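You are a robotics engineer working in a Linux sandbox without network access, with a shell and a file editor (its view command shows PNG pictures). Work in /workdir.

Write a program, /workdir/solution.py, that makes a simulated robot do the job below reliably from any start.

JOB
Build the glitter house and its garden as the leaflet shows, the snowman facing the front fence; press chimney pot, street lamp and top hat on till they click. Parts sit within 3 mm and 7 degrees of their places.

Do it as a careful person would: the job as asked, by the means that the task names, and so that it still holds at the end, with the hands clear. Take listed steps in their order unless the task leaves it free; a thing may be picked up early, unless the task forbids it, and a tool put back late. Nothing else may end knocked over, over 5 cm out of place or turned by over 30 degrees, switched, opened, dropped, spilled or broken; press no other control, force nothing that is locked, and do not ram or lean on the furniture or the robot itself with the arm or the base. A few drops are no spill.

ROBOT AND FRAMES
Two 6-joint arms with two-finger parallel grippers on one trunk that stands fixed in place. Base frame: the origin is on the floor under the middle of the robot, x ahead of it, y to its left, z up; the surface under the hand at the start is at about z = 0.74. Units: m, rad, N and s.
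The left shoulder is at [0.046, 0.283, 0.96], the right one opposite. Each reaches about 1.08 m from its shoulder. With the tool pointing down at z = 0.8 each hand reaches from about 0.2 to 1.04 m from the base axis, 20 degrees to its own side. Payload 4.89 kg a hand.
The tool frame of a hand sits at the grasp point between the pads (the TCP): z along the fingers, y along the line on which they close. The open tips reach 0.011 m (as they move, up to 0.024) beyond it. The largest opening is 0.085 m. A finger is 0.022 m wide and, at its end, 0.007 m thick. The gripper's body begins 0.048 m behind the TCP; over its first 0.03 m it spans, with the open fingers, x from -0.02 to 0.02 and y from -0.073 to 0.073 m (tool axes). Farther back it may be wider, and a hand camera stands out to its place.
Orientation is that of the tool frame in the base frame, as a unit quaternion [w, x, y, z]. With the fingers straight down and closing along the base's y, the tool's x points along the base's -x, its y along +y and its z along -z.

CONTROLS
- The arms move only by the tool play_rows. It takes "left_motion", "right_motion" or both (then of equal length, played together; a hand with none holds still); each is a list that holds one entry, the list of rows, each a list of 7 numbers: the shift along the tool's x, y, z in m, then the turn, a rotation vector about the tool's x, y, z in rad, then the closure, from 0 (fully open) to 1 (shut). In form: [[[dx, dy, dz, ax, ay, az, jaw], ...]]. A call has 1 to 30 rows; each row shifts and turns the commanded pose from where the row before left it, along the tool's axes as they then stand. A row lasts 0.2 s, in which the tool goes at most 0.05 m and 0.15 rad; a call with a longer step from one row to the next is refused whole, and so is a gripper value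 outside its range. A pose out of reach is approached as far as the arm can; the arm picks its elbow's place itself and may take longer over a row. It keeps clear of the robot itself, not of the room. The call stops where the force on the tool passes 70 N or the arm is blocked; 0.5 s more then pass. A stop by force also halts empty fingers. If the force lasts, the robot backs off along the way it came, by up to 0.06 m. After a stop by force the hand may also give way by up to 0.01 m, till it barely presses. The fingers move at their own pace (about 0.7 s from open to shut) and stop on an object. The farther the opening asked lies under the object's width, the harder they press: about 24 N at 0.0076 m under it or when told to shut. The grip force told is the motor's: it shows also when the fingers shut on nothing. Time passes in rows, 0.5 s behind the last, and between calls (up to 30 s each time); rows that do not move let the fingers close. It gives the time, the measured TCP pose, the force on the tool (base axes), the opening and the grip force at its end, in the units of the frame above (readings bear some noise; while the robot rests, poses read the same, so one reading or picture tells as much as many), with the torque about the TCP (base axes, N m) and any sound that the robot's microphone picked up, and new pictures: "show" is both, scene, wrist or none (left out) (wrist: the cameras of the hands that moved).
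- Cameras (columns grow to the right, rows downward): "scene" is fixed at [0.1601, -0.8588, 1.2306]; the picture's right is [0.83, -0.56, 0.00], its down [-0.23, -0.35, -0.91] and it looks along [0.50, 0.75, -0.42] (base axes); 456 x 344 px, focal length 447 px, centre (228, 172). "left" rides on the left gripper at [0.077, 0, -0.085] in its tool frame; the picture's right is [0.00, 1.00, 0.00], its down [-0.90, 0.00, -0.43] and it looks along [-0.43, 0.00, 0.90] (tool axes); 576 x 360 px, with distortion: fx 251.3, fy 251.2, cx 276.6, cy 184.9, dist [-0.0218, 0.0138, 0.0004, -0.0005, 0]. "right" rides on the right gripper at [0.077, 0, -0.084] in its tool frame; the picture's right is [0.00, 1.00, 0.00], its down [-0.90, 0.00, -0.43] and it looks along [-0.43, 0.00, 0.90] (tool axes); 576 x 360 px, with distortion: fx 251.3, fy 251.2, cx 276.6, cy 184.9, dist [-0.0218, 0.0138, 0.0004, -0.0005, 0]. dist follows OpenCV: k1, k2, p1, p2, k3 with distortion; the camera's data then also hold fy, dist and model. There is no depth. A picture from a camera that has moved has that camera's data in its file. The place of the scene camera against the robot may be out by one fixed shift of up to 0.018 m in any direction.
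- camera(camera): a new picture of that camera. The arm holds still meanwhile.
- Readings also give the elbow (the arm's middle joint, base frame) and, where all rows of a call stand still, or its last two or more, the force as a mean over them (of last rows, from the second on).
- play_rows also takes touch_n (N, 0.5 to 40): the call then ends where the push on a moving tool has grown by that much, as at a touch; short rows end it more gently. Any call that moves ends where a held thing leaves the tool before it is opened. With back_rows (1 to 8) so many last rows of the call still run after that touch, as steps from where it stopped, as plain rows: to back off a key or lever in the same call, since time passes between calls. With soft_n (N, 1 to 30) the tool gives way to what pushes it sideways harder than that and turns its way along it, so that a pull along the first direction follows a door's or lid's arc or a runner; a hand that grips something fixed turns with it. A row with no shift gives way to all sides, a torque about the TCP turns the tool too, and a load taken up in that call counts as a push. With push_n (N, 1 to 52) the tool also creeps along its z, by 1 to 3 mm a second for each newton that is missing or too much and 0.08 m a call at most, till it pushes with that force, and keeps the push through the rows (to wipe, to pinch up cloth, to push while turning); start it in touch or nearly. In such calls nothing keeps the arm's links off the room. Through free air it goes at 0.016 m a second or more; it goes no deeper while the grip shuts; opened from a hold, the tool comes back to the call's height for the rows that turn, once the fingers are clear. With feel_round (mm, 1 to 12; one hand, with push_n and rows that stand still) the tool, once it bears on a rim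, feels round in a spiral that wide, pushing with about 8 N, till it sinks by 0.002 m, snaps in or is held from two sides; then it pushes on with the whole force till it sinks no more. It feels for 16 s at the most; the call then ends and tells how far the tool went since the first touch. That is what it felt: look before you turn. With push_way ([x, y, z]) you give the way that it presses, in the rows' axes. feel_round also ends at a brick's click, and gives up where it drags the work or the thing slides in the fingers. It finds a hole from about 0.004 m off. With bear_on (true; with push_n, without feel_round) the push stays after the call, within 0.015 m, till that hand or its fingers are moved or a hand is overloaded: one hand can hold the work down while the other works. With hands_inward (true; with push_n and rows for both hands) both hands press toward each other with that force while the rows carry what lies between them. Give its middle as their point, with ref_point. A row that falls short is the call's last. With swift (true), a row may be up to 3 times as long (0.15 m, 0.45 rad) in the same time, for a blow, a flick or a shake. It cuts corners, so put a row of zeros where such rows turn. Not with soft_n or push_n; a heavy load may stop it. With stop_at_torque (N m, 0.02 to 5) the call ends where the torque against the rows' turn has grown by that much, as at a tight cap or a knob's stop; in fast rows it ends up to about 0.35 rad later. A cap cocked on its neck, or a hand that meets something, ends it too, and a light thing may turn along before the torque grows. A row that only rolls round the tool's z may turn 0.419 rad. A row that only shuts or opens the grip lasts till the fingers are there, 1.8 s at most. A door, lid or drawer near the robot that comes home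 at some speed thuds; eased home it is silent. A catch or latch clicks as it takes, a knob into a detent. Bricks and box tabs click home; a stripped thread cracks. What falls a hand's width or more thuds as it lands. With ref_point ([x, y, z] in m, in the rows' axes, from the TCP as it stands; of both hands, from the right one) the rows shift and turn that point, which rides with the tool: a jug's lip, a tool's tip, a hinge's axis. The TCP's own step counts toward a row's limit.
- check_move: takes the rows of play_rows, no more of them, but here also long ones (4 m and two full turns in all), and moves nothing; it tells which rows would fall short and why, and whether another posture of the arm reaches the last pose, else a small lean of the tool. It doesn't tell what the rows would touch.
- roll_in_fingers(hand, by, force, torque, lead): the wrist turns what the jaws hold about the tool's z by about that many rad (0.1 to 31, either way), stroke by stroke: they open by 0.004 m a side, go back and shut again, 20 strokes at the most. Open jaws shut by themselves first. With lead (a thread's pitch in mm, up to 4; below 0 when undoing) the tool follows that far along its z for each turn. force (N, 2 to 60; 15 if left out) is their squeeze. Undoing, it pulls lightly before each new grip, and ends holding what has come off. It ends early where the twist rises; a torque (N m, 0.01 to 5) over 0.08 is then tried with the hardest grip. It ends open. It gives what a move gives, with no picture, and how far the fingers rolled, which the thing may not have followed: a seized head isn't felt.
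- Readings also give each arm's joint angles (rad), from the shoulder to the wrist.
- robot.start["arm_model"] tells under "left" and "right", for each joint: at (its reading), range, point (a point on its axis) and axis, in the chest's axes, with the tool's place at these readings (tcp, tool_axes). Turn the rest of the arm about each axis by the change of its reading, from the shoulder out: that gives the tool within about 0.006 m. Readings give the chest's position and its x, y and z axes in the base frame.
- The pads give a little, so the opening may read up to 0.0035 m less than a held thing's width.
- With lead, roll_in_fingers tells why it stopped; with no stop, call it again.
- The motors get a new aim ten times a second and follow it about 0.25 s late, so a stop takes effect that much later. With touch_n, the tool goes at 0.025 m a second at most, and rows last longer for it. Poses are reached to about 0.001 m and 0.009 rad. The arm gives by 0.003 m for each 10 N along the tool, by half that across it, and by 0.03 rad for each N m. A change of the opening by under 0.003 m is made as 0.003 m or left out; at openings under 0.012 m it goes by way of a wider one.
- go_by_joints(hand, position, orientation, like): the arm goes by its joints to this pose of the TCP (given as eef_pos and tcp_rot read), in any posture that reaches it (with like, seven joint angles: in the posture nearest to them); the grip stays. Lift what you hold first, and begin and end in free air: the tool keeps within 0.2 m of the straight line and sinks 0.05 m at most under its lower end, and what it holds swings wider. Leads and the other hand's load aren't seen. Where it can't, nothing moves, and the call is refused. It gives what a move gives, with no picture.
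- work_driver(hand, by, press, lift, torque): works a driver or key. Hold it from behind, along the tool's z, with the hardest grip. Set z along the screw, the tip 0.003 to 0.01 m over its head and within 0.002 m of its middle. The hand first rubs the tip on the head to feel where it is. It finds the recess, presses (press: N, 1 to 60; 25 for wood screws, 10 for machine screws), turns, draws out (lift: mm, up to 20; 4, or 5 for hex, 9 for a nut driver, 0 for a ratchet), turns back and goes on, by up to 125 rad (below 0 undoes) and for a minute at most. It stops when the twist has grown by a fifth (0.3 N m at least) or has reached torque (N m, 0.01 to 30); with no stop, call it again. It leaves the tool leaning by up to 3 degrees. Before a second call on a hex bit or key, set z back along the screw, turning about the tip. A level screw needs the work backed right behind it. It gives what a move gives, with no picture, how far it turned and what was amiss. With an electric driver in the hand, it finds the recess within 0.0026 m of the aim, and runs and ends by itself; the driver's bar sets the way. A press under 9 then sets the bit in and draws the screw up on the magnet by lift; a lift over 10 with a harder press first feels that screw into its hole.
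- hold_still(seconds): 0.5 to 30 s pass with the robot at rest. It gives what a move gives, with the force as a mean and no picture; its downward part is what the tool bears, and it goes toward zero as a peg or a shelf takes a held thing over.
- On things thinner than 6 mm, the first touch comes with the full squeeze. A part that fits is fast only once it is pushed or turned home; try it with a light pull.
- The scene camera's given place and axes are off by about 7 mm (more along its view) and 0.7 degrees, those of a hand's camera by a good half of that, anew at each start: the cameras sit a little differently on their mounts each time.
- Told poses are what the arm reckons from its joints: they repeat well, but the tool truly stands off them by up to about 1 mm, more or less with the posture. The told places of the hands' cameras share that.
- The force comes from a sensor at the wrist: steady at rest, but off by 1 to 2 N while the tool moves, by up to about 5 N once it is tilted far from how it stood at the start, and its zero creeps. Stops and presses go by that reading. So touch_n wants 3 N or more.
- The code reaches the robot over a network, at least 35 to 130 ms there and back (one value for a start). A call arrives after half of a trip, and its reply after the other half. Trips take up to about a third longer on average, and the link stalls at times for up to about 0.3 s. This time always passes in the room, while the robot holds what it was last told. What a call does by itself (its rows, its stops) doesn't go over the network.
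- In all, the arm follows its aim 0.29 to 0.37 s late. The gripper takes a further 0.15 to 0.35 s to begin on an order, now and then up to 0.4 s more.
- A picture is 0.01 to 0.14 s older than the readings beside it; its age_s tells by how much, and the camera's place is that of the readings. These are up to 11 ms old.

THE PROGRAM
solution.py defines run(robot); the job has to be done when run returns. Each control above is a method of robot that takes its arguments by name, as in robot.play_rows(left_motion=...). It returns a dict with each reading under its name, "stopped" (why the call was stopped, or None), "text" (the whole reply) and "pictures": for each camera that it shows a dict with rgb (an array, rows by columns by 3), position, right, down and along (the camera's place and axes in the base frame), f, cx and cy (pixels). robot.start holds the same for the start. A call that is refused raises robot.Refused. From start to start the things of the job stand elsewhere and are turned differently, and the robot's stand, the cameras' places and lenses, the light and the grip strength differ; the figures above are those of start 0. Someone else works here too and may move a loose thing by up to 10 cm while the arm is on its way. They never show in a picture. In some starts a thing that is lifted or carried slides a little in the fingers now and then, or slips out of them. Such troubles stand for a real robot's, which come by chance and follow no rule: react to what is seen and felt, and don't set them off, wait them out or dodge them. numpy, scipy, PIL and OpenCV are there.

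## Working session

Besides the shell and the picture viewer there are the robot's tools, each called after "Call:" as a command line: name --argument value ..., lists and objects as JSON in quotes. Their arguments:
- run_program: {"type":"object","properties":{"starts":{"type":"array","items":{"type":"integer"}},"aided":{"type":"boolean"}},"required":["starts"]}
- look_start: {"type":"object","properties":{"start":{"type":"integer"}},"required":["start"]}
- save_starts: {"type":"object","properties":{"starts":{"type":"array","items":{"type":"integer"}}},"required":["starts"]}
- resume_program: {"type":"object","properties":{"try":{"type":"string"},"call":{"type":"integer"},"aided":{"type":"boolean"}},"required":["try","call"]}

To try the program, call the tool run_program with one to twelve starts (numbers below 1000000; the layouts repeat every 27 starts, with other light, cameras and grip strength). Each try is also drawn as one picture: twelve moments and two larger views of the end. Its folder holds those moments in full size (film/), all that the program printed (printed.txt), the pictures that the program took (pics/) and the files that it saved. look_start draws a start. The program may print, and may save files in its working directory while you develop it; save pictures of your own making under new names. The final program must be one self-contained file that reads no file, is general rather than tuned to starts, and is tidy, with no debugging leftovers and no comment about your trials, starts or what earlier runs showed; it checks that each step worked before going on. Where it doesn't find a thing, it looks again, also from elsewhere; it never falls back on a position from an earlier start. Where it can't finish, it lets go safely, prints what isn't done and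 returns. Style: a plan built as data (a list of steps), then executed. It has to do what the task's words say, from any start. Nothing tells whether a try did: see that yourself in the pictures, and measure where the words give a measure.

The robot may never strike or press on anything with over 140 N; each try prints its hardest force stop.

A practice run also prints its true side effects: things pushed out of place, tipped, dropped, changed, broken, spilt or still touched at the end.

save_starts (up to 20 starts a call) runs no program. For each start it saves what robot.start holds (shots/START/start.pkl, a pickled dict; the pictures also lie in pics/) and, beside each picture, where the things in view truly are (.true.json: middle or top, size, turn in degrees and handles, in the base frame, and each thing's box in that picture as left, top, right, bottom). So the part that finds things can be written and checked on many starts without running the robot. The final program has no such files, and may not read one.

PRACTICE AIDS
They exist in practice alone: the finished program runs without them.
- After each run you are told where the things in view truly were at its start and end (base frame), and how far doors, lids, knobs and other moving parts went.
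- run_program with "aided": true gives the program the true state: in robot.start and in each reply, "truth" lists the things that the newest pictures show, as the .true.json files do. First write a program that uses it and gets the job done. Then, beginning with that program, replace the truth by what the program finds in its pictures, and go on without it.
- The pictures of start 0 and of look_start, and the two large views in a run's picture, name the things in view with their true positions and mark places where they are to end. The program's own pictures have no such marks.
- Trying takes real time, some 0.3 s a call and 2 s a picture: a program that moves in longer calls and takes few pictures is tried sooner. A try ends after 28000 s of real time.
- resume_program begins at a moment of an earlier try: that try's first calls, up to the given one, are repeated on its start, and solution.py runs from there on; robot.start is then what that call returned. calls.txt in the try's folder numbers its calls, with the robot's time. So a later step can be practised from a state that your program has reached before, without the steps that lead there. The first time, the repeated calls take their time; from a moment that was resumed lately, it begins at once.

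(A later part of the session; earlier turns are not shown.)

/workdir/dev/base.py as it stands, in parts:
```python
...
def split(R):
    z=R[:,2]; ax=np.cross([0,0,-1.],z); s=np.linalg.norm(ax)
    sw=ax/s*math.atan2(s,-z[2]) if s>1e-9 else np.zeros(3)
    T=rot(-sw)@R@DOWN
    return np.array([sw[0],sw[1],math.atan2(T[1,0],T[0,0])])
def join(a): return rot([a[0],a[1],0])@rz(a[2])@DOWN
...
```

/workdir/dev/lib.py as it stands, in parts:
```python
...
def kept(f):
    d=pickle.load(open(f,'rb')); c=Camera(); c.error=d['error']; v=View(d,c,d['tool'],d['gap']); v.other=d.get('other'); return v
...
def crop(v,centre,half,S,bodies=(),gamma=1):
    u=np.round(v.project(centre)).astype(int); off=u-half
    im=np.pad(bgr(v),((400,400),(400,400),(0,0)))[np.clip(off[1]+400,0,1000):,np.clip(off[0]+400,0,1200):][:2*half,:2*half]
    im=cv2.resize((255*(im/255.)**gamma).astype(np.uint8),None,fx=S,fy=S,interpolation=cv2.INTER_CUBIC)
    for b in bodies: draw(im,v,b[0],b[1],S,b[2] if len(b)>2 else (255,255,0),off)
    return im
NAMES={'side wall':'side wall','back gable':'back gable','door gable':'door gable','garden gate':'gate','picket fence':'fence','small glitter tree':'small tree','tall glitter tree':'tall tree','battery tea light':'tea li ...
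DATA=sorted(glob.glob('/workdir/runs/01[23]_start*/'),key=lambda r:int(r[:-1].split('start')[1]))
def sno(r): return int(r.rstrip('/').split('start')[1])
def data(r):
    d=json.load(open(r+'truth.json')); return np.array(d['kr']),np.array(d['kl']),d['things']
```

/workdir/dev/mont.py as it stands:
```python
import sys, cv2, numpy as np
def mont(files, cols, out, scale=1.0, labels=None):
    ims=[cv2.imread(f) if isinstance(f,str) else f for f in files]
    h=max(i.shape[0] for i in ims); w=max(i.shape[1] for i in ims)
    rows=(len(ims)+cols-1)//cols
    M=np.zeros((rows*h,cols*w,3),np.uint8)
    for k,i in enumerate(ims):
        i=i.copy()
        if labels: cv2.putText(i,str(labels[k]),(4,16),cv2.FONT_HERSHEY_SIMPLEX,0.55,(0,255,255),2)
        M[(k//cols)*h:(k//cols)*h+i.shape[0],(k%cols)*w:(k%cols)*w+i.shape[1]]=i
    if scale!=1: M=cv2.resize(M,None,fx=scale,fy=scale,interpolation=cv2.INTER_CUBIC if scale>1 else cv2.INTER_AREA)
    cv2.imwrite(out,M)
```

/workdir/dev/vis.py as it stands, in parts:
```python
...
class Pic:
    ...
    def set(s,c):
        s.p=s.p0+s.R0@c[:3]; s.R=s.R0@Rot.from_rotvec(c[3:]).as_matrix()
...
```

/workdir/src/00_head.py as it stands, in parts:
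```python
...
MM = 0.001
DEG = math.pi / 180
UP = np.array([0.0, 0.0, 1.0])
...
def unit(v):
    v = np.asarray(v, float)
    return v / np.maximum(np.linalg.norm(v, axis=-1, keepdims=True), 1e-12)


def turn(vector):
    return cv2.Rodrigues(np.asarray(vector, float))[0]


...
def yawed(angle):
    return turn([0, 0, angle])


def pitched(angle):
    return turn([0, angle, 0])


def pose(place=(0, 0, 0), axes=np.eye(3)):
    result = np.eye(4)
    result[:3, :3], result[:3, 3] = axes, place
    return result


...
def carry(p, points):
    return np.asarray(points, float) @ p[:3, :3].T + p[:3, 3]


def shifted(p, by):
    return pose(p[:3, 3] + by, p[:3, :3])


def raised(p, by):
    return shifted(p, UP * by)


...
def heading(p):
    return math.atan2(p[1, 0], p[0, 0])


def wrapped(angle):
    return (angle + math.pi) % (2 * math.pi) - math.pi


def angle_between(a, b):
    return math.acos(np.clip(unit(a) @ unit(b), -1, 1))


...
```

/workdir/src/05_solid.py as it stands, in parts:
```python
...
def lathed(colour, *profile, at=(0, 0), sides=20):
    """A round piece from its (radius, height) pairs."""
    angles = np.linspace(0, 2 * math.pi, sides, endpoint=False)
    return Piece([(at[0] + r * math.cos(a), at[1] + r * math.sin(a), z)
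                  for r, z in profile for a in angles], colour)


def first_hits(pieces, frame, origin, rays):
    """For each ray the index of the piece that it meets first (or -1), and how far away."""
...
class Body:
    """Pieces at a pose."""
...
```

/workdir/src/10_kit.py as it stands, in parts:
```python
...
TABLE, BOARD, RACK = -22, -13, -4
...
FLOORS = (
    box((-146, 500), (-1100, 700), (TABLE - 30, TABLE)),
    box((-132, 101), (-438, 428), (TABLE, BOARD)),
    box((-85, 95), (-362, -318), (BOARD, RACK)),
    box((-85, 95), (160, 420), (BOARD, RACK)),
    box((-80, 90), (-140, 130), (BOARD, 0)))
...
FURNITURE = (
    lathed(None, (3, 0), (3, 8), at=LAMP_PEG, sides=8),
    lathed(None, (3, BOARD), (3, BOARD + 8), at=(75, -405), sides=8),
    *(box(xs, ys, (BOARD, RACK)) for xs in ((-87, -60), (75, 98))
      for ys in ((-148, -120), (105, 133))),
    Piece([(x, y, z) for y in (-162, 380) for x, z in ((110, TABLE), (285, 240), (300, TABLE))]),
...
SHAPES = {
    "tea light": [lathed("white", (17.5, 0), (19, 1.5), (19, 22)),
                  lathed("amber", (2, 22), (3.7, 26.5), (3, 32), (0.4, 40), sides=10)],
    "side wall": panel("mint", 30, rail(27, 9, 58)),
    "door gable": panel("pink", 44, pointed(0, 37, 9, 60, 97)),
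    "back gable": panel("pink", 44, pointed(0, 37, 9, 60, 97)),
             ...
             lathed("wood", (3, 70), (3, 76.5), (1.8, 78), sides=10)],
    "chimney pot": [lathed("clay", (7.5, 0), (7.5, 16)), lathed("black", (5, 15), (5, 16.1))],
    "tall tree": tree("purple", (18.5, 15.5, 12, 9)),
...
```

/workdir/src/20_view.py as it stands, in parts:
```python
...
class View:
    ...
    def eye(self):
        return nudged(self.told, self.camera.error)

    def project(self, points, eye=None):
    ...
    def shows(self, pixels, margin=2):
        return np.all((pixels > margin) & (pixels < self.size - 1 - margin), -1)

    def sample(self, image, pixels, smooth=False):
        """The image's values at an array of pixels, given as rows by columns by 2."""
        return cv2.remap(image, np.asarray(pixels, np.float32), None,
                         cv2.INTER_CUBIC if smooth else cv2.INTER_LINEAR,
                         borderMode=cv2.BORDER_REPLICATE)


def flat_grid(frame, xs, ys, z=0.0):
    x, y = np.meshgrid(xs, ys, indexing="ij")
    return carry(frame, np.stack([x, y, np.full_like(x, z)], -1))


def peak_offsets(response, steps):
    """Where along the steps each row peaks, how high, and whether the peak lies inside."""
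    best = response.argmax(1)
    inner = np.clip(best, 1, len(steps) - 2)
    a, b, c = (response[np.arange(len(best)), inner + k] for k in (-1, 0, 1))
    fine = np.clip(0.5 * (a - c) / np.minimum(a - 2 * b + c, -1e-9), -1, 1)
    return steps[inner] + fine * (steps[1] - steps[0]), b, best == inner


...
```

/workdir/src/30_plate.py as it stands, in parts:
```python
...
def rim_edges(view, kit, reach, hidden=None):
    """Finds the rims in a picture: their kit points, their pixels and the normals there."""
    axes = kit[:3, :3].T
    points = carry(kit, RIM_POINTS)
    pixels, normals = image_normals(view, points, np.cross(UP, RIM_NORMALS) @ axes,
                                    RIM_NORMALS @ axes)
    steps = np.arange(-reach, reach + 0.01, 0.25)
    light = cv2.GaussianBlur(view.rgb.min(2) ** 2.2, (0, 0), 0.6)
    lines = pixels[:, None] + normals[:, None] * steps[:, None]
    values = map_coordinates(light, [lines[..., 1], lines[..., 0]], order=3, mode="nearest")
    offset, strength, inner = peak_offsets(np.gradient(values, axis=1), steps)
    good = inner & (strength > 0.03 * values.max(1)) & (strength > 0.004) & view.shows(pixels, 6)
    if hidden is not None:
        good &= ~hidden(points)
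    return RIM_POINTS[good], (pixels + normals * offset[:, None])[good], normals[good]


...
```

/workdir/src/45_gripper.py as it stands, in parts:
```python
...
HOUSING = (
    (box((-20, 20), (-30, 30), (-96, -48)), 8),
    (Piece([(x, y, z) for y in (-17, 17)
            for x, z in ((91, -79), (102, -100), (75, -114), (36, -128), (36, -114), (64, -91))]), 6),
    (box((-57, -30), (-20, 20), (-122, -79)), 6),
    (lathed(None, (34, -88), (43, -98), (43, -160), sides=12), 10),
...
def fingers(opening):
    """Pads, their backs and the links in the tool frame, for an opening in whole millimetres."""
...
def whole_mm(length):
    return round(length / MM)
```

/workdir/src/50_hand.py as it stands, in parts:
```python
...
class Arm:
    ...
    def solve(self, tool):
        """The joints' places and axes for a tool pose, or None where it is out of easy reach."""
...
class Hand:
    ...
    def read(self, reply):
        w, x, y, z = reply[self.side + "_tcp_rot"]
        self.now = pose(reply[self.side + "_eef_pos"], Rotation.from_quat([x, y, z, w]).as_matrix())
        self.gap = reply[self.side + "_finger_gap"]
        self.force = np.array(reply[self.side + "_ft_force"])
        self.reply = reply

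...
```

View /workdir/v/a.png

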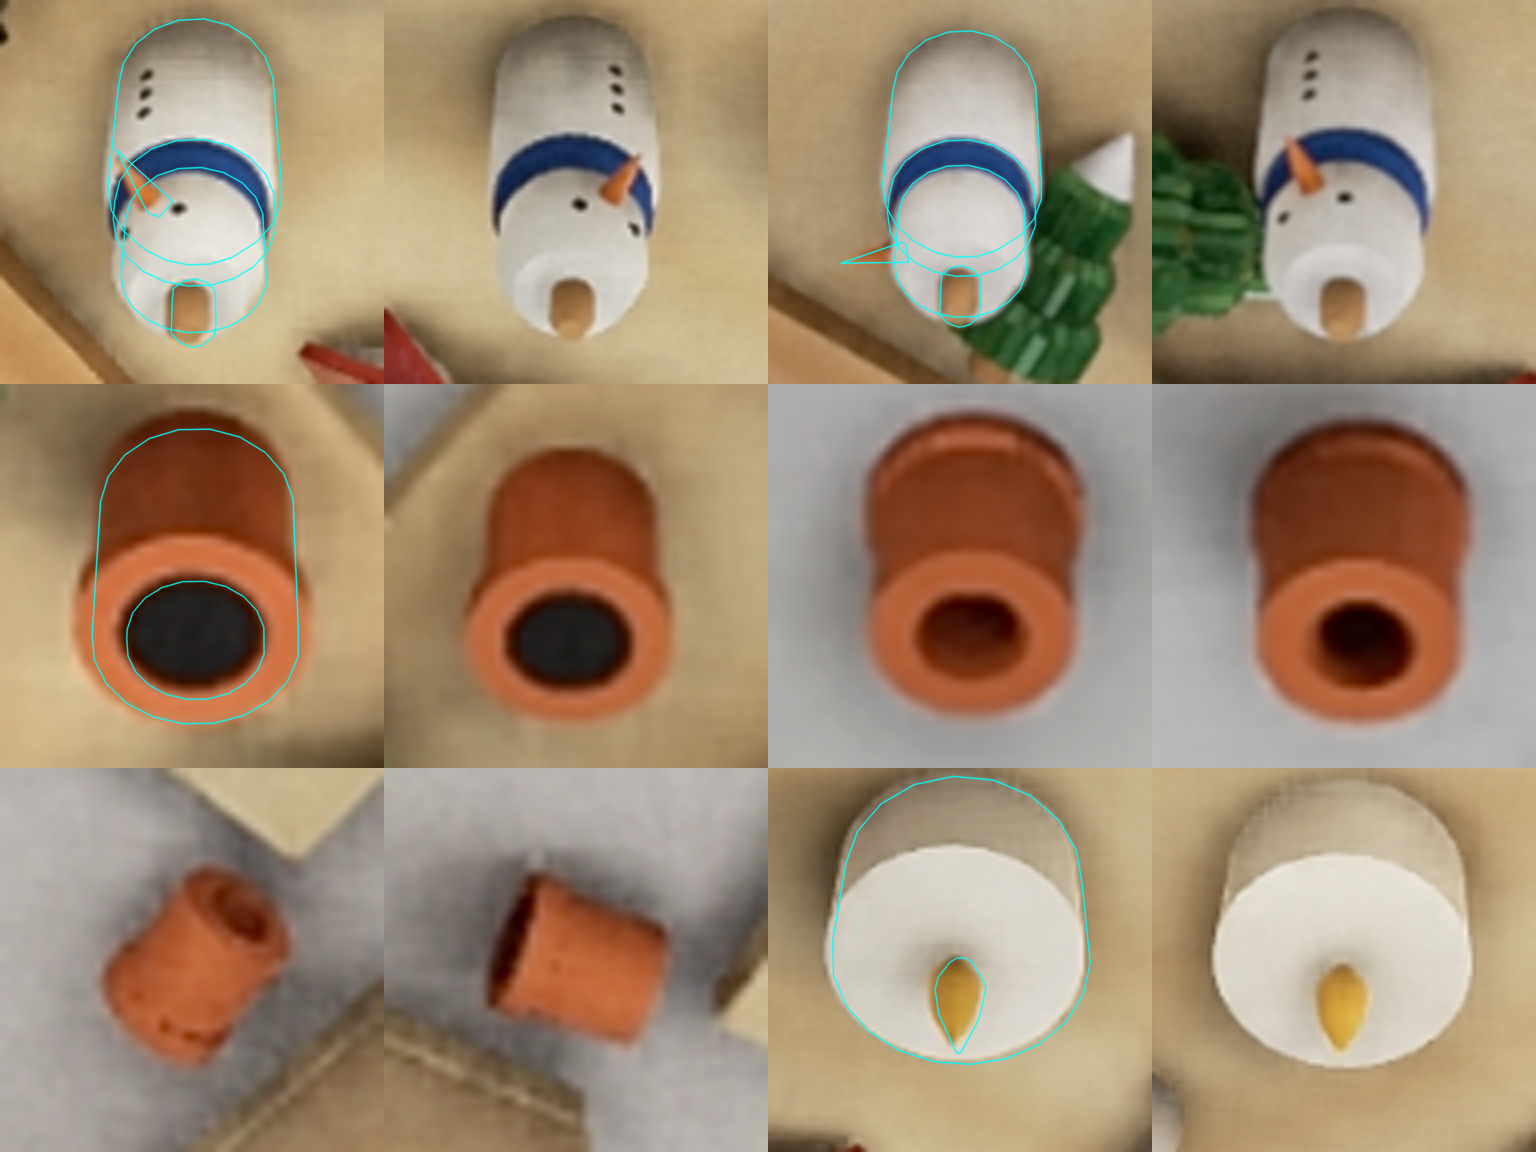

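```bash
cd /workdir && python3 - <<'E'
s=open('src/10_kit.py').read()
s=s.replace('''[lathed("white", (17.5, 0), (19, 1.5), (19, 22)),
                  lathed("amber", (2, 22), (3.7, 26.5), (3, 32), (0.4, 40), sides=10)]''','''[lathed("cream", (17.5, 0), (19, 1.5), (19, 21.7)),
                  lathed("white", (19, 21.7), (19, 22)),
                  lathed("amber", (2, 22), (3.7, 26.5), (3, 32), (0.4, 39), sides=10)]''')
s=s.replace('''[lathed("clay", (7.5, 0), (7.5, 16)), lathed("black", (5, 15), (5, 16.1))]''','''[lathed("clay", (7.5, 0), (7.5, 13.5)), lathed("clay", (8.3, 13.5), (8.3, 16)),
                    lathed("black", (5.2, 15), (5.2, 16.1)), lathed("umber", (3.6, -0.1), (3.6, 1))]''')
s+='''
# key: the colour that gives a part away, and that patch's radius; tilts: how the part may rest;
# turns: how many ways round it looks and fits the same (0 for a round part).
Kind = namedtuple("Kind", "key radius tilts turns")
KINDS = {
    "roof": Kind("red", 35, (0,), 2),
    "tall tree": Kind("purple", 16, (0, 60, 106), 0),
    "small tree": Kind("green", 14, (0, 60, 108), 0),
    "snowman": Kind("blue", 10, (0, 90), 1),
    "street lamp": Kind("yellow", 8, (0, 89), 0),
    "tea light": Kind("amber", 4, (0, 90), 0),
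    "chimney pot": Kind("clay", 8, (0, 90, 180), 0),
    "top hat": Kind("black", 9, (0, 105, 180), 0),
    "door gable": Kind("pink", 30, (0, 90), 2),
    "back gable": Kind("pink", 30, (0, 90), 2),
    "side wall": Kind("mint", 24, (0, 90), 2),
    "gate": Kind("red", 18, (0, 90), 2),
    "fence": Kind("white", 18, (0, 90), 2),
}
CORNERS = {kind: np.vstack([piece.corners for piece in pieces]) for kind, pieces in SHAPES.items()}
MIDDLES = {kind: UP * corners[:, 2].max() / 2 for kind, corners in CORNERS.items()}
'''
open('src/10_kit.py','w').write(s)
E
git -C /workdir init -q 2>/dev/null; mv src/45_gripper.py src/15_gripper.py
cat > src/35_parts.py <<'E'


# ---------------------------------------------------------------------------- seeing the parts

# Ranges of hue (degrees), saturation and brightness (1 is the plate's), and how telling each is.
COLOURS = {
    "green": ((70, 140), (0.3, 1), (0.08, 0.7), 1),
    "purple": ((250, 335), (0.22, 1), (0.08, 0.7), 1),
    "red": ((-14, 9), (0.33, 1), (0.2, 2), 1),
    "clay": ((12, 24), (0.6, 1), (0.22, 2), 1),
    "umber": ((-10, 30), (0.55, 1), (0, 0.4), 0.7),
    "blue": ((200, 245), (0.3, 1), (0.12, 1), 1.5),
    "yellow": ((43, 62), (0.62, 1), (0.45, 2), 1.5),
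    "amber": ((34, 46), (0.64, 1), (0.5, 2), 2),
    "pink": ((-22, 4), (0.25, 0.58), (0.45, 2), 1),
    "mint": ((110, 175), (0.15, 0.6), (0.35, 2), 1),
    "black": ((0, 360), (0, 0.45), (0, 0.26), 1),
    "white": ((0, 360), (0, 0.2), (0.6, 2), 0.5),
    "cream": ((0, 360), (0, 0.33), (0.45, 2), 0.15),
    "wood": ((26, 35), (0.42, 0.72), (0.35, 2), 0.2),
}


def ramp(value, low, high, soft):
    return np.clip(1 + np.minimum(value - low, high - value) / soft, 0, 1)


def coloured(view, colour):
    """How much each pixel looks like the colour, from 0 to 1."""
    if "hsv" not in view.cache:
        balanced = cv2.GaussianBlur(view.rgb, (0, 0), 0.6) / view.camera.white.astype(np.float32)
        hue, saturation, value = cv2.split(cv2.cvtColor(balanced, cv2.COLOR_RGB2HSV))
        view.cache["hsv"] = hue, saturation * value / np.maximum(value, 0.18), value
    if colour not in view.cache:
        hue, saturation, value = view.cache["hsv"]
        (first, last), saturations, values, _ = COLOURS[colour]
        off = abs((hue - (first + last) / 2 + 180) % 360 - 180)
        view.cache[colour] = (ramp(off, -1e3, (last - first) / 2, 3 + (last - first) / 10)
                              * ramp(saturation, *saturations, 0.1) * ramp(value, *values, 0.1))
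    return view.cache[colour]


def lattice(low, high, step):
    xs, ys = (np.arange(a, b + step, step) for a, b in zip(low, high))
    return np.stack(np.meshgrid(xs, ys), -1)


class Sight:
    """A view together with how far one can see in it before a known body is in the way."""

    def __init__(self, view, bodies):
        self.view, self.eye = view, view.eye
        pixels = lattice((0, 0), view.size - 2, 2)
        if "rays" not in view.cache:
            view.cache["rays"] = view.rays(pixels.reshape(-1, 2)).reshape(*pixels.shape[:2], 3)
        self.rays = view.cache["rays"]
        hand = Body([*fingers(whole_mm(view.gap)), HOUSING[0][0]], view.tool)
        depth = np.where(np.isfinite(self.depths([hand])), 0, np.minimum(self.depths(bodies), 9))
        self.depth = cv2.erode(depth.astype(np.float32), np.ones((3, 3), np.uint8))

    def depths(self, bodies):
        nearest = np.full(self.rays.shape[:2], np.inf)
        for body in bodies:
            for piece in body.pieces:
                corners = carry(body.frame, piece.corners)
                ahead = (corners - self.eye[:3, 3]) @ self.eye[:3, 2] > 0.01
                window = np.s_[:, :]
                if ahead.all():
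                    pixels = self.view.project(corners) / 2
                    low, high = (np.maximum(edge, 0).astype(int)
                                 for edge in (pixels.min(0) - 3, pixels.max(0) + 4))
                    window = np.s_[low[1]:high[1], low[0]:high[0]]
                rays = self.rays[window]
                if ahead.any() and rays.size:
                    found = first_hits([piece], body.frame, self.eye[:3, 3], rays.reshape(-1, 3))[1]
                    nearest[window] = np.minimum(nearest[window], found.reshape(rays.shape[:2]))
        return nearest

    def distance(self, points):
        return (points - self.eye[:3, 3]) @ self.eye[:3, 2]

    def free(self, pixels, distance):
        """Whether something at this distance would show at these pixels."""
        column, row = np.moveaxis(np.clip(np.round(pixels / 2), 0, np.array(self.depth.shape[::-1]) - 1), -1, 0)
        return self.view.shows(pixels) & (self.depth[row.astype(int), column.astype(int)] > distance - 4 * MM)

    def colours(self, kind, frame, pixels):
        """The part's colour at each pixel, or an empty string, and the part's distance there."""
        index, depth = first_hits(SHAPES[kind], frame, self.eye[:3, 3], self.view.rays(pixels.reshape(-1, 2)))
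        names = np.array([piece.colour for piece in SHAPES[kind]] + [""])
        return names[index].reshape(pixels.shape[:-1]), depth.reshape(pixels.shape[:-1])


def likeness(sights, kind, frame, shifts=np.zeros((1, 3)), only=None):
    """How well the pictures' colours match the part, and what share of it shows, for each shift."""
    score, weight, whole = np.zeros((3, len(shifts)))
    middle = carry(frame, MIDDLES[kind])
    for sight in sights:
        view, distance = sight.view, sight.distance(middle)
        if distance < 0.06 or not view.shows(view.project(middle), -20):
            continue
        corners = view.project(carry(frame, CORNERS[kind]))
        low, high = corners.min(0), corners.max(0)
        step = max(1.0, math.sqrt(np.prod(high - low)) / (24 if len(shifts) > 1 else 48))
        moves = (view.project(middle + shifts) - view.project(middle)) / step
        reach = math.ceil(abs(moves).max()) + 1
        pixels = lattice(low - (reach + 3) * step, high + (reach + 3) * step, step)
        inner = pixels[reach:-reach, reach:-reach]
        names, depth = sight.colours(kind, frame, inner)
        if len(shifts) == 1:
            distance = np.pad(np.where(names == "", distance - 20 * MM, depth), reach, "edge")
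        else:
            distance -= 20 * MM
        free = sight.free(pixels, distance).astype(np.float32)

        def summed(image, mask):
            return view.sample(cv2.matchTemplate(image, mask, cv2.TM_CCORR), moves[None] + reach)[0]

        for colour in set(np.unique(names)) - {""} if only is None else {only}:
            own = (names == colour).astype(np.float32)
            ring = cv2.dilate(own, np.ones((5, 5), np.uint8)) - own
            seen = view.sample(coloured(view, colour), pixels) * free
            area, size = summed(free, own), own.sum() + 1e-6
            trust = COLOURS[colour][3] * math.sqrt(size) * step * sight.distance(middle)
            score += trust * area / size * summed(seen, own) / (area + summed(seen, ring) + 0.1)
            weight += trust * area / size
            whole += trust
    return score / (weight + 1e-9), weight / (whole + 1e-9)


def outline(sight, kind, frame):
    """Visible points where the part's colours end: in its own frame, with normals and colours."""
    view, found = sight.view, []
    for piece in SHAPES[kind]:
        corners = view.project(carry(frame, piece.corners))
        ring = cv2.convexHull(corners.astype(np.float32), returnPoints=False)[:, 0]
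        ring = np.r_[ring, ring[0]]
        sides = np.diff(corners[ring], axis=0)
        ends = np.r_[0, np.cumsum(np.linalg.norm(sides, axis=1))]
        at = np.linspace(0, ends[-1], int(np.clip(ends[-1] / 2.5, 8, 120)), endpoint=False) + 0.01
        points = np.stack([np.interp(at, ends, values) for values in piece.corners[ring].T], 1)
        along = unit(sides[np.minimum(np.searchsorted(ends, at), len(sides)) - 1])
        found.append((points, np.c_[along[:, 1], -along[:, 0]], np.full(len(at), piece.colour)))
    points, normals, names = map(np.concatenate, zip(*found))
    places = carry(frame, points)
    pixels = view.project(places)
    (inside, outside), (depth, _) = sight.colours(kind, frame, np.stack([pixels - 0.3 * normals, pixels + 1.2 * normals]))
    good = ((inside == names) & (outside != names) & sight.free(pixels, sight.distance(places))
            & (depth > sight.distance(places) - 8 * MM) & view.shows(pixels, 4))
    return points[good], normals[good], names[good]


def edges(sight, kind, frame, reach):
    """Looks for the part's outline: its points, their pixels, normals and weights."""
    view = sight.view
    points, normals, names = outline(sight, kind, frame)
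    pixels = view.project(carry(frame, points))
    if not len(points):
        return points, pixels, normals, np.zeros(0)
    steps = np.arange(-reach - 2, reach + 2.01, 0.5)
    lines = pixels[:, None] + normals[:, None] * steps[:, None]
    if "soft" not in view.cache:
        view.cache["soft"] = cv2.GaussianBlur(view.rgb, (0, 0), 0.7)
    values = view.sample(view.cache["soft"], lines, smooth=True)
    slope = np.linalg.norm(values[:, 5:-3] - values[:, 3:-5], axis=2)
    own = np.zeros(lines.shape[:2])
    for colour in np.unique(names):
        own[names == colour] = view.sample(coloured(view, colour), lines[names == colour])
    drop = (own[:, :-8] + own[:, 2:-6] - own[:, 6:-2] - own[:, 8:]) / 2
    peaks = slope >= cv2.dilate(slope, np.ones((1, 3), np.uint8))
    merit = peaks * np.minimum(slope, 0.15) * (0.2 + np.maximum(drop, -0.2)) / (1 + (steps[4:-4] / reach) ** 2)
    best = merit.argmax(1)
    offset, _, inner = peak_offsets(slope, steps[4:-4], best)
    weights = np.clip(merit[np.arange(len(best)), best] / 0.05 - 0.05, 0, 1) * inner
    return points, pixels + normals * offset[:, None], normals, weights


def refine(sights, kind, frame, spread, axes=np.eye(3), reaches=(6, 4, 3, 2, 2)):
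    """Fits the part's outline to the pictures, starting from a pose that is trusted as far as
    the spread says (three shifts and three turns, in the given axes).

    Returns the pose and the share of the outline that was found.
    """
    middle = carry(frame, MIDDLES[kind])

    def moved(state):
        change = state * spread
        spin = turn(axes @ change[3:])
        return pose(middle + axes @ change[:3] - spin @ middle, spin) @ frame

    def misses(state):
        at = moved(state)
        return np.concatenate([np.sum((sight.view.project(carry(at, points), sight.eye) - pixels) * normals, 1)
                               for sight, (points, pixels, normals, _) in zip(sights, found)])

    state = np.zeros(6)
    for reach in reaches:
        found = [edges(sight, kind, moved(state), reach) for sight in sights]
        weights = np.concatenate([seen[3] for seen in found])
        if len(weights) < 8:
            return frame, 0.0
        miss = misses(state)
        rates = np.stack([misses(state + 0.01 * way) - miss for way in np.eye(6)], 1) / 0.01
        change = np.zeros(6)
        for scale in np.linspace(reach / 2, max(reach / 5, 0.5), 6):
            trust = weights / (1 + ((miss + rates @ change) / scale) ** 2) / (2 + scale) ** 2
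            change = -np.linalg.solve(rates.T * trust @ rates + np.eye(6), rates.T * trust @ miss + state)
        state += change
    return moved(state), float(np.mean((abs(misses(state)) < 1) * np.minimum(weights * 3, 1)))
E
python3 - <<'E'
s=open('/workdir/src/20_view.py').read()
s=s.replace('''def peak_offsets(response, steps):
    """Where along the steps each row peaks, how high, and whether the peak lies inside."""
    best = response.argmax(1)
''','''def peak_offsets(response, steps, best):
    """Where along the steps each row's best peak lies, how high it is, and whether it is inside."""
''')
open('/workdir/src/20_view.py','w').write(s)
s=open('/workdir/src/30_plate.py').read()
s=s.replace('''    offset, strength, inner = peak_offsets(np.gradient(values, axis=1), steps)
''','''    slope = np.gradient(values, axis=1)
    offset, strength, inner = peak_offsets(slope, steps, slope.argmax(1))
''')
s+='''

def plate_white(views, kit):
    """The colour in which the camera shows the white plate."""
    spots = flat_grid(kit, np.linspace(-0.07, 0.07, 20), np.linspace(-0.11, 0.11, 30))
    seen = [view.sample(view.rgb, pixels)[view.shows(pixels) & (pixels[..., 1] < view.centre[1])]
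            for view in views for pixels in [view.project(spots)]]
    return np.median(np.vstack(seen), 0)
'''
open('/workdir/src/30_plate.py','w').write(s)
E
cat > src/38_find.py <<'E'


# ---------------------------------------------------------------------------- finding the parts

Found = namedtuple("Found", "score frame")
FREE_FIT = np.r_[np.full(3, 6 * MM), np.full(3, 15 * DEG)]
LEVEL_FIT = np.array([4 * MM, 4 * MM, 0.05 * MM, 0.05 * DEG, 0.05 * DEG, 10 * DEG])
LEVELS = np.array([TABLE, BOARD, -9, RACK, 0]) * MM


def tilt_of(frame):
    return angle_between(frame[:3, 2], UP)


def lowest(kind, frame):
    return carry(frame, CORNERS[kind])[:, 2].min()


def colour_spots(sights, kind, kit, xs, ys, count):
    """Places in a stretch of the kit frame at which the pictures agree on the part's key colour."""
    key, radius = KINDS[kind].key, KINDS[kind].radius * MM
    cell = max(3 * MM, radius / 3)
    heights = np.arange(TABLE * MM + radius / 2, 0.055, 2 * cell)
    places = np.stack([flat_grid(kit, np.arange(*xs, cell), np.arange(*ys, cell), z) for z in heights])
    flat = places.reshape(-1, places.shape[2], 3)
    votes, seen = np.zeros((2, *flat.shape[:2]))
    for sight in sights:
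        view = sight.view
        blur = 0.5 * radius * view.focal[0] / np.linalg.norm(flat.mean((0, 1)) - sight.eye[:3, 3])
        pixels = view.project(flat, sight.eye)
        free = sight.free(pixels, sight.distance(flat) + 4 * MM)
        near, wide = (cv2.GaussianBlur(coloured(view, key), (0, 0), b) for b in (blur, 3 * blur))
        votes += free * view.sample(np.sqrt(np.maximum(near - wide, 0)), pixels)
        seen += free
    votes = (votes / np.maximum(seen + 0.5, 2.5)).reshape(places.shape[:3])
    spots = []
    while len(spots) < count and votes.max() > (0.08 if not spots else 0.45 * first):
        first = votes.max() if not spots else first
        spots.append(places[np.unravel_index(votes.argmax(), votes.shape)])
        votes[np.linalg.norm(places[..., :2] - spots[-1][:2], axis=-1) < 8 * MM + 1.5 * radius] = 0
    return spots


def resting_poses(kind, spot, kit):
    """The ways in which the part may rest on the board with its key colour over the spot."""
    key, _, tilts, turns = KINDS[kind]
    centre = UP * np.mean([piece.corners[:, 2].mean() for piece in SHAPES[kind] if piece.colour == key])
    for tilt in tilts:
        ways = 18 if tilt % 180 else 18 // turns if turns else 1
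        for yaw in np.arange(ways) * 20 * DEG:
            axes = yawed(yaw) @ pitched(tilt * DEG)
            frame = pose(spot - axes @ centre, axes)
            yield raised(frame, kit[2, 3] + BOARD * MM - lowest(kind, frame))


def judged(sights, kind, frame, found_share):
    score, share = likeness(sights, kind, frame)
    return Found(float(score[0] * min(1, share[0] / 0.4) * (0.4 + 0.6 * found_share)), frame)


def settled(sights, kind, frame, kit):
    """Fits the part freely and then, where that explains the pictures as well, as resting level."""
    frame, share = refine(sights, kind, frame, FREE_FIT)
    free = judged(sights, kind, frame, share)
    tilt = min(np.array(KINDS[kind].tilts) * DEG, key=lambda t: abs(t - tilt_of(frame)))
    lean = unit(np.cross(UP, frame[:3, 2])) * (tilt - tilt_of(frame))
    middle, axes = carry(frame, MIDDLES[kind]), turn(lean) @ frame[:3, :3]
    level = pose(middle - axes @ MIDDLES[kind], axes)
    drop = min(kit[2, 3] + LEVELS - lowest(kind, level), key=abs)
    if abs(drop) > 3 * MM or np.linalg.norm(lean) * MIDDLES[kind][2] > 2.5 * MM:
        return free
    level, level_share = refine(sights, kind, raised(level, drop), LEVEL_FIT, reaches=(3, 2, 2))
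    return judged(sights, kind, level, level_share) if level_share > share - 0.08 else free


def recognise(sights, kind, spots, kit):
    """The part's best explanation of the pictures near any of the spots, or None."""
    reach = (7 + 0.6 * KINDS[kind].radius) * MM
    steps = np.linspace(-reach, reach, 15)
    shifts = np.array([(x, y, z * MM) for x in steps for y in steps for z in (-9, 0, 9)])
    rough = {}
    for number, spot in enumerate(spots):
        for frame in resting_poses(kind, spot, kit):
            score, share = likeness(sights, kind, frame, shifts)
            score *= np.minimum(1, share / 0.4)
            group = number, round(tilt_of(frame), 1), round(heading(frame) / 2)
            if score.max() > rough.get(group, Found(0, None)).score:
                rough[group] = Found(score.max(), shifted(frame, shifts[score.argmax()]))
    best = sorted(rough.values(), key=lambda found: -found.score)[:5]
    return max((settled(sights, kind, found.frame, kit) for found in best if found.score > 0.6 * best[0].score),
               key=lambda found: found.score, default=None)
E
cd dev; cat >> lib.py <<'E'
def views_of(r,names,side='right'):
    kr,kl,T=data(r); k=kr if side=='right' else kl
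    W=plate_white([kept(r+f'cal_{side}{i}.pkl') for i in range(4)],k); vs=[kept(r+n+'.pkl') for n in names]
    for v in vs: v.camera.white=W
    return vs
def fixed_bodies(k): return [Body([p],k) for p in FLOORS+FURNITURE]
def vs_truth(kind,frame,T):
    c=carry(frame,MIDDLES[kind]); ts=[t for t in T if NAMES.get(t['name'])==kind]
    if not ts: return None
    t=min(ts,key=lambda t:np.linalg.norm(c-t['centre'])); 
    return (c-t['centre'])*1000,tilt_of(frame)/DEG,t['tilt'],wrapped((heading(frame)-(t['yaw']+90)*DEG)*max(KINDS[kind].turns,1))/max(KINDS[kind].turns,1)/DEG if KINDS[kind].turns else 0
E
cat > s1.py <<'E'
from lib import *
from multiprocessing import Pool
cv2.setNumThreads(1)
ORDER=['roof','tall tree','small tree','small tree','snowman','street lamp','tea light','chimney pot','top hat']
def one(r):
    kr,kl,T=data(r); vs=views_of(r,[f'survey{i}' for i in range(4)]); B=fixed_bodies(kr); out=[]; t0=time.time(); res=[]
    for kind in ORDER:
        S=[Sight(v,B) for v in vs]
        spots=colour_spots(S,kind,kr,(-0.155,0.16),(-0.56,-0.04),4)
        f=recognise(S,kind,spots,kr)
        if f is None: out.append(kind[:9]+' NONE'); continue
        B.append(Body(SHAPES[kind],f.frame)); e=vs_truth(kind,f.frame,T); res.append((kind,f.frame))
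        bad=e is not None and (np.linalg.norm(e[0])>4 or abs(e[1]-e[2])>10 or abs(e[3])>15)
        out.append('%s %.2f'%(kind.split()[-1][:4],f.score)+(' BAD%s'%(str((e[0].round(),round(e[1]),e[2],round(e[3])))) if bad else ' t%d'%(tilt_of(f.frame)/DEG) if e is None else ''))
    pickle.dump(res,open(r+'found.pkl','wb'))
    return '%d %.0fs '%(sno(r),time.time()-t0)+'|'.join(out)
if __name__=='__main__':
    sel=[r for r in DATA if len(sys.argv)<2 or str(sno(r)) in sys.argv[1:]]
    with Pool(2) as p:
        for o in p.imap(one,sel): print(o,flush=True)
E
export OMP_NUM_THREADS=1 OPENBLAS_NUM_THREADS=1; python3 s1.py
```

```text
0 13s roof 0.69|tree 0.71|tree 0.76|tree 0.79|snow 0.40|lamp 0.63 t83|ligh 0.59|pot 0.46 BAD(array([-1., -1.,  0.]), 180, 0, 0)|hat 0.53 t0
1 13s roof 0.70|tree 0.80|tree 0.73|tree 0.76|snow 0.43|lamp 0.66 t82|ligh 0.59|pot 0.61 BAD(array([ 0., -0.,  1.]), 177, 0, 0)|hat 0.52 t0
2 11s roof 0.61|tree 0.68|tree 0.72|tree 0.79|snow 0.17 BAD(array([182.,  17., -29.]), 87, 0, 98)|lamp 0.60 t88|ligh 0.43|pot 0.54 BAD(array([0., 1., 0.]), 180, 0, 0)|hat 0.58 t102
3 13s roof 0.71|tree 0.83|tree 0.75|tree 0.78|snow 0.43 BAD(array([-0.,  0.,  1.]), 0, 0, -15)|lamp 0.65 t100|ligh 0.59|pot 0.62|hat 0.55 t0
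4 12s roof 0.77|tree 0.80|tree 0.76|tree 0.82|snow 0.47|lamp 0.65 t88|ligh 0.62|pot 0.57 BAD(array([ 0., -0.,  1.]), 180, 0, 0)|hat 0.45 t179
8 12s roof 0.75|tree 0.73|tree 0.79|tree 0.80|snow 0.37 BAD(array([-1., -0.,  1.]), 0, 0, -172)|lamp 0.63 t81|ligh 0.50|pot 0.55 BAD(array([ 0., -0.,  0.]), 180, 0, 0)|hat 0.47 t179
9 13s roof 0.67|tree 0.79|tree 0.77|tree 0.82|snow 0.35 BAD(array([ 1., -1.,  1.]), 0, 0, 22)|lamp 0.57 t86|ligh 0.52|pot 0.57 BAD(array([ 2., -1.,  1.]), 180, 0, 0)|hat 0.67 t103
11 11s roof 0.71|tree 0.79|tree 0.79|tree 0.80|snow 0.46|lamp 0.63 t88|ligh 0.65|pot 0.63|hat 0.61 t176
12 11s roof 0.70|tree 0.77|tree 0.75|tree 0.81|snow 0.46|lamp 0.63 t88|ligh 0.61|pot 0.57 BAD(array([-1., -0., -0.]), 180, 0, 0)|hat 0.49 t176
16 12s roof 0.82|tree 0.77|tree 0.79|tree 0.78|snow 0.44|lamp 0.71 t89|ligh 0.58|pot 0.56 BAD(array([2., 0., 1.]), 180, 0, 0)|hat 0.52 t0
20 12s roof 0.70|tree 0.75|tree 0.76|tree 0.80|snow 0.46 BAD(array([-1., -0.,  1.]), 0, 0, -20)|lamp 0.56 t98|ligh 0.51|pot 0.64 BAD(array([-0., -1.,  0.]), 180, 0, 0)|hat 0.35 t179
22 12s roof 0.68|tree 0.72|tree 0.73|tree 0.78|snow 0.34|lamp 0.56 t89|ligh 0.54|pot 0.59 BAD(array([ 0., -1.,  1.]), 180, 0, 0)|hat 0.25 t103
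```

```bash
cd /workdir/dev; cat > m8.py <<'E'
from lib import *
ims=[]
for r in DATA:
    vs=views_of(r,[f'survey{i}' for i in range(4)]); F=dict(pickle.load(open(r+'found.pkl','rb')))
    for i,v in enumerate(vs[:4]):
        ims.append(crop(v,carry(F['top hat'],MIDDLES['top hat']),16,4,[(SHAPES['top hat'],F['top hat'])] if i==2 else [],0.6))
r=DATA[2]; vs=views_of(r,[f'survey{i}' for i in range(4)]); P=np.array([0.601,-0.16,0.782])
for v in vs:
    ims.append(crop(v,P,16,4)); u=np.round(v.project(P)).astype(int); coloured(v,'blue'); h,s,val=[a[u[1]-8:u[1]+8,u[0]-8:u[0]+8] for a in v.cache['hsv']]
    i=np.argsort(val.ravel())[:8]; print(h.ravel()[i].round(),s.ravel()[i].round(2),val.ravel()[i].round(2))
mont(ims,12,'../v/a.png')
E
python3 m8.py
```

```text
[252. 275. 324. 260. 278. 267. 247. 333.] [0.19 0.12 0.1  0.16 0.12 0.13 0.22 0.11] [0.35 0.35 0.35 0.35 0.35 0.37 0.37 0.37]
[232. 232. 297. 233. 232. 249. 237. 232.] [0.32 0.31 0.09 0.26 0.33 0.14 0.19 0.3 ] [0.47 0.48 0.49 0.5  0.5  0.51 0.52 0.53]
[263. 275. 277. 256. 254. 268. 273. 286.] [0.2  0.18 0.17 0.19 0.2  0.16 0.13 0.1 ] [0.24 0.24 0.25 0.26 0.26 0.26 0.26 0.26]
[327. 326. 308. 301. 324. 319. 314. 324.] [0.13 0.13 0.11 0.08 0.12 0.11 0.11 0.12] [0.27 0.28 0.28 0.28 0.29 0.29 0.29 0.3 ]
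```

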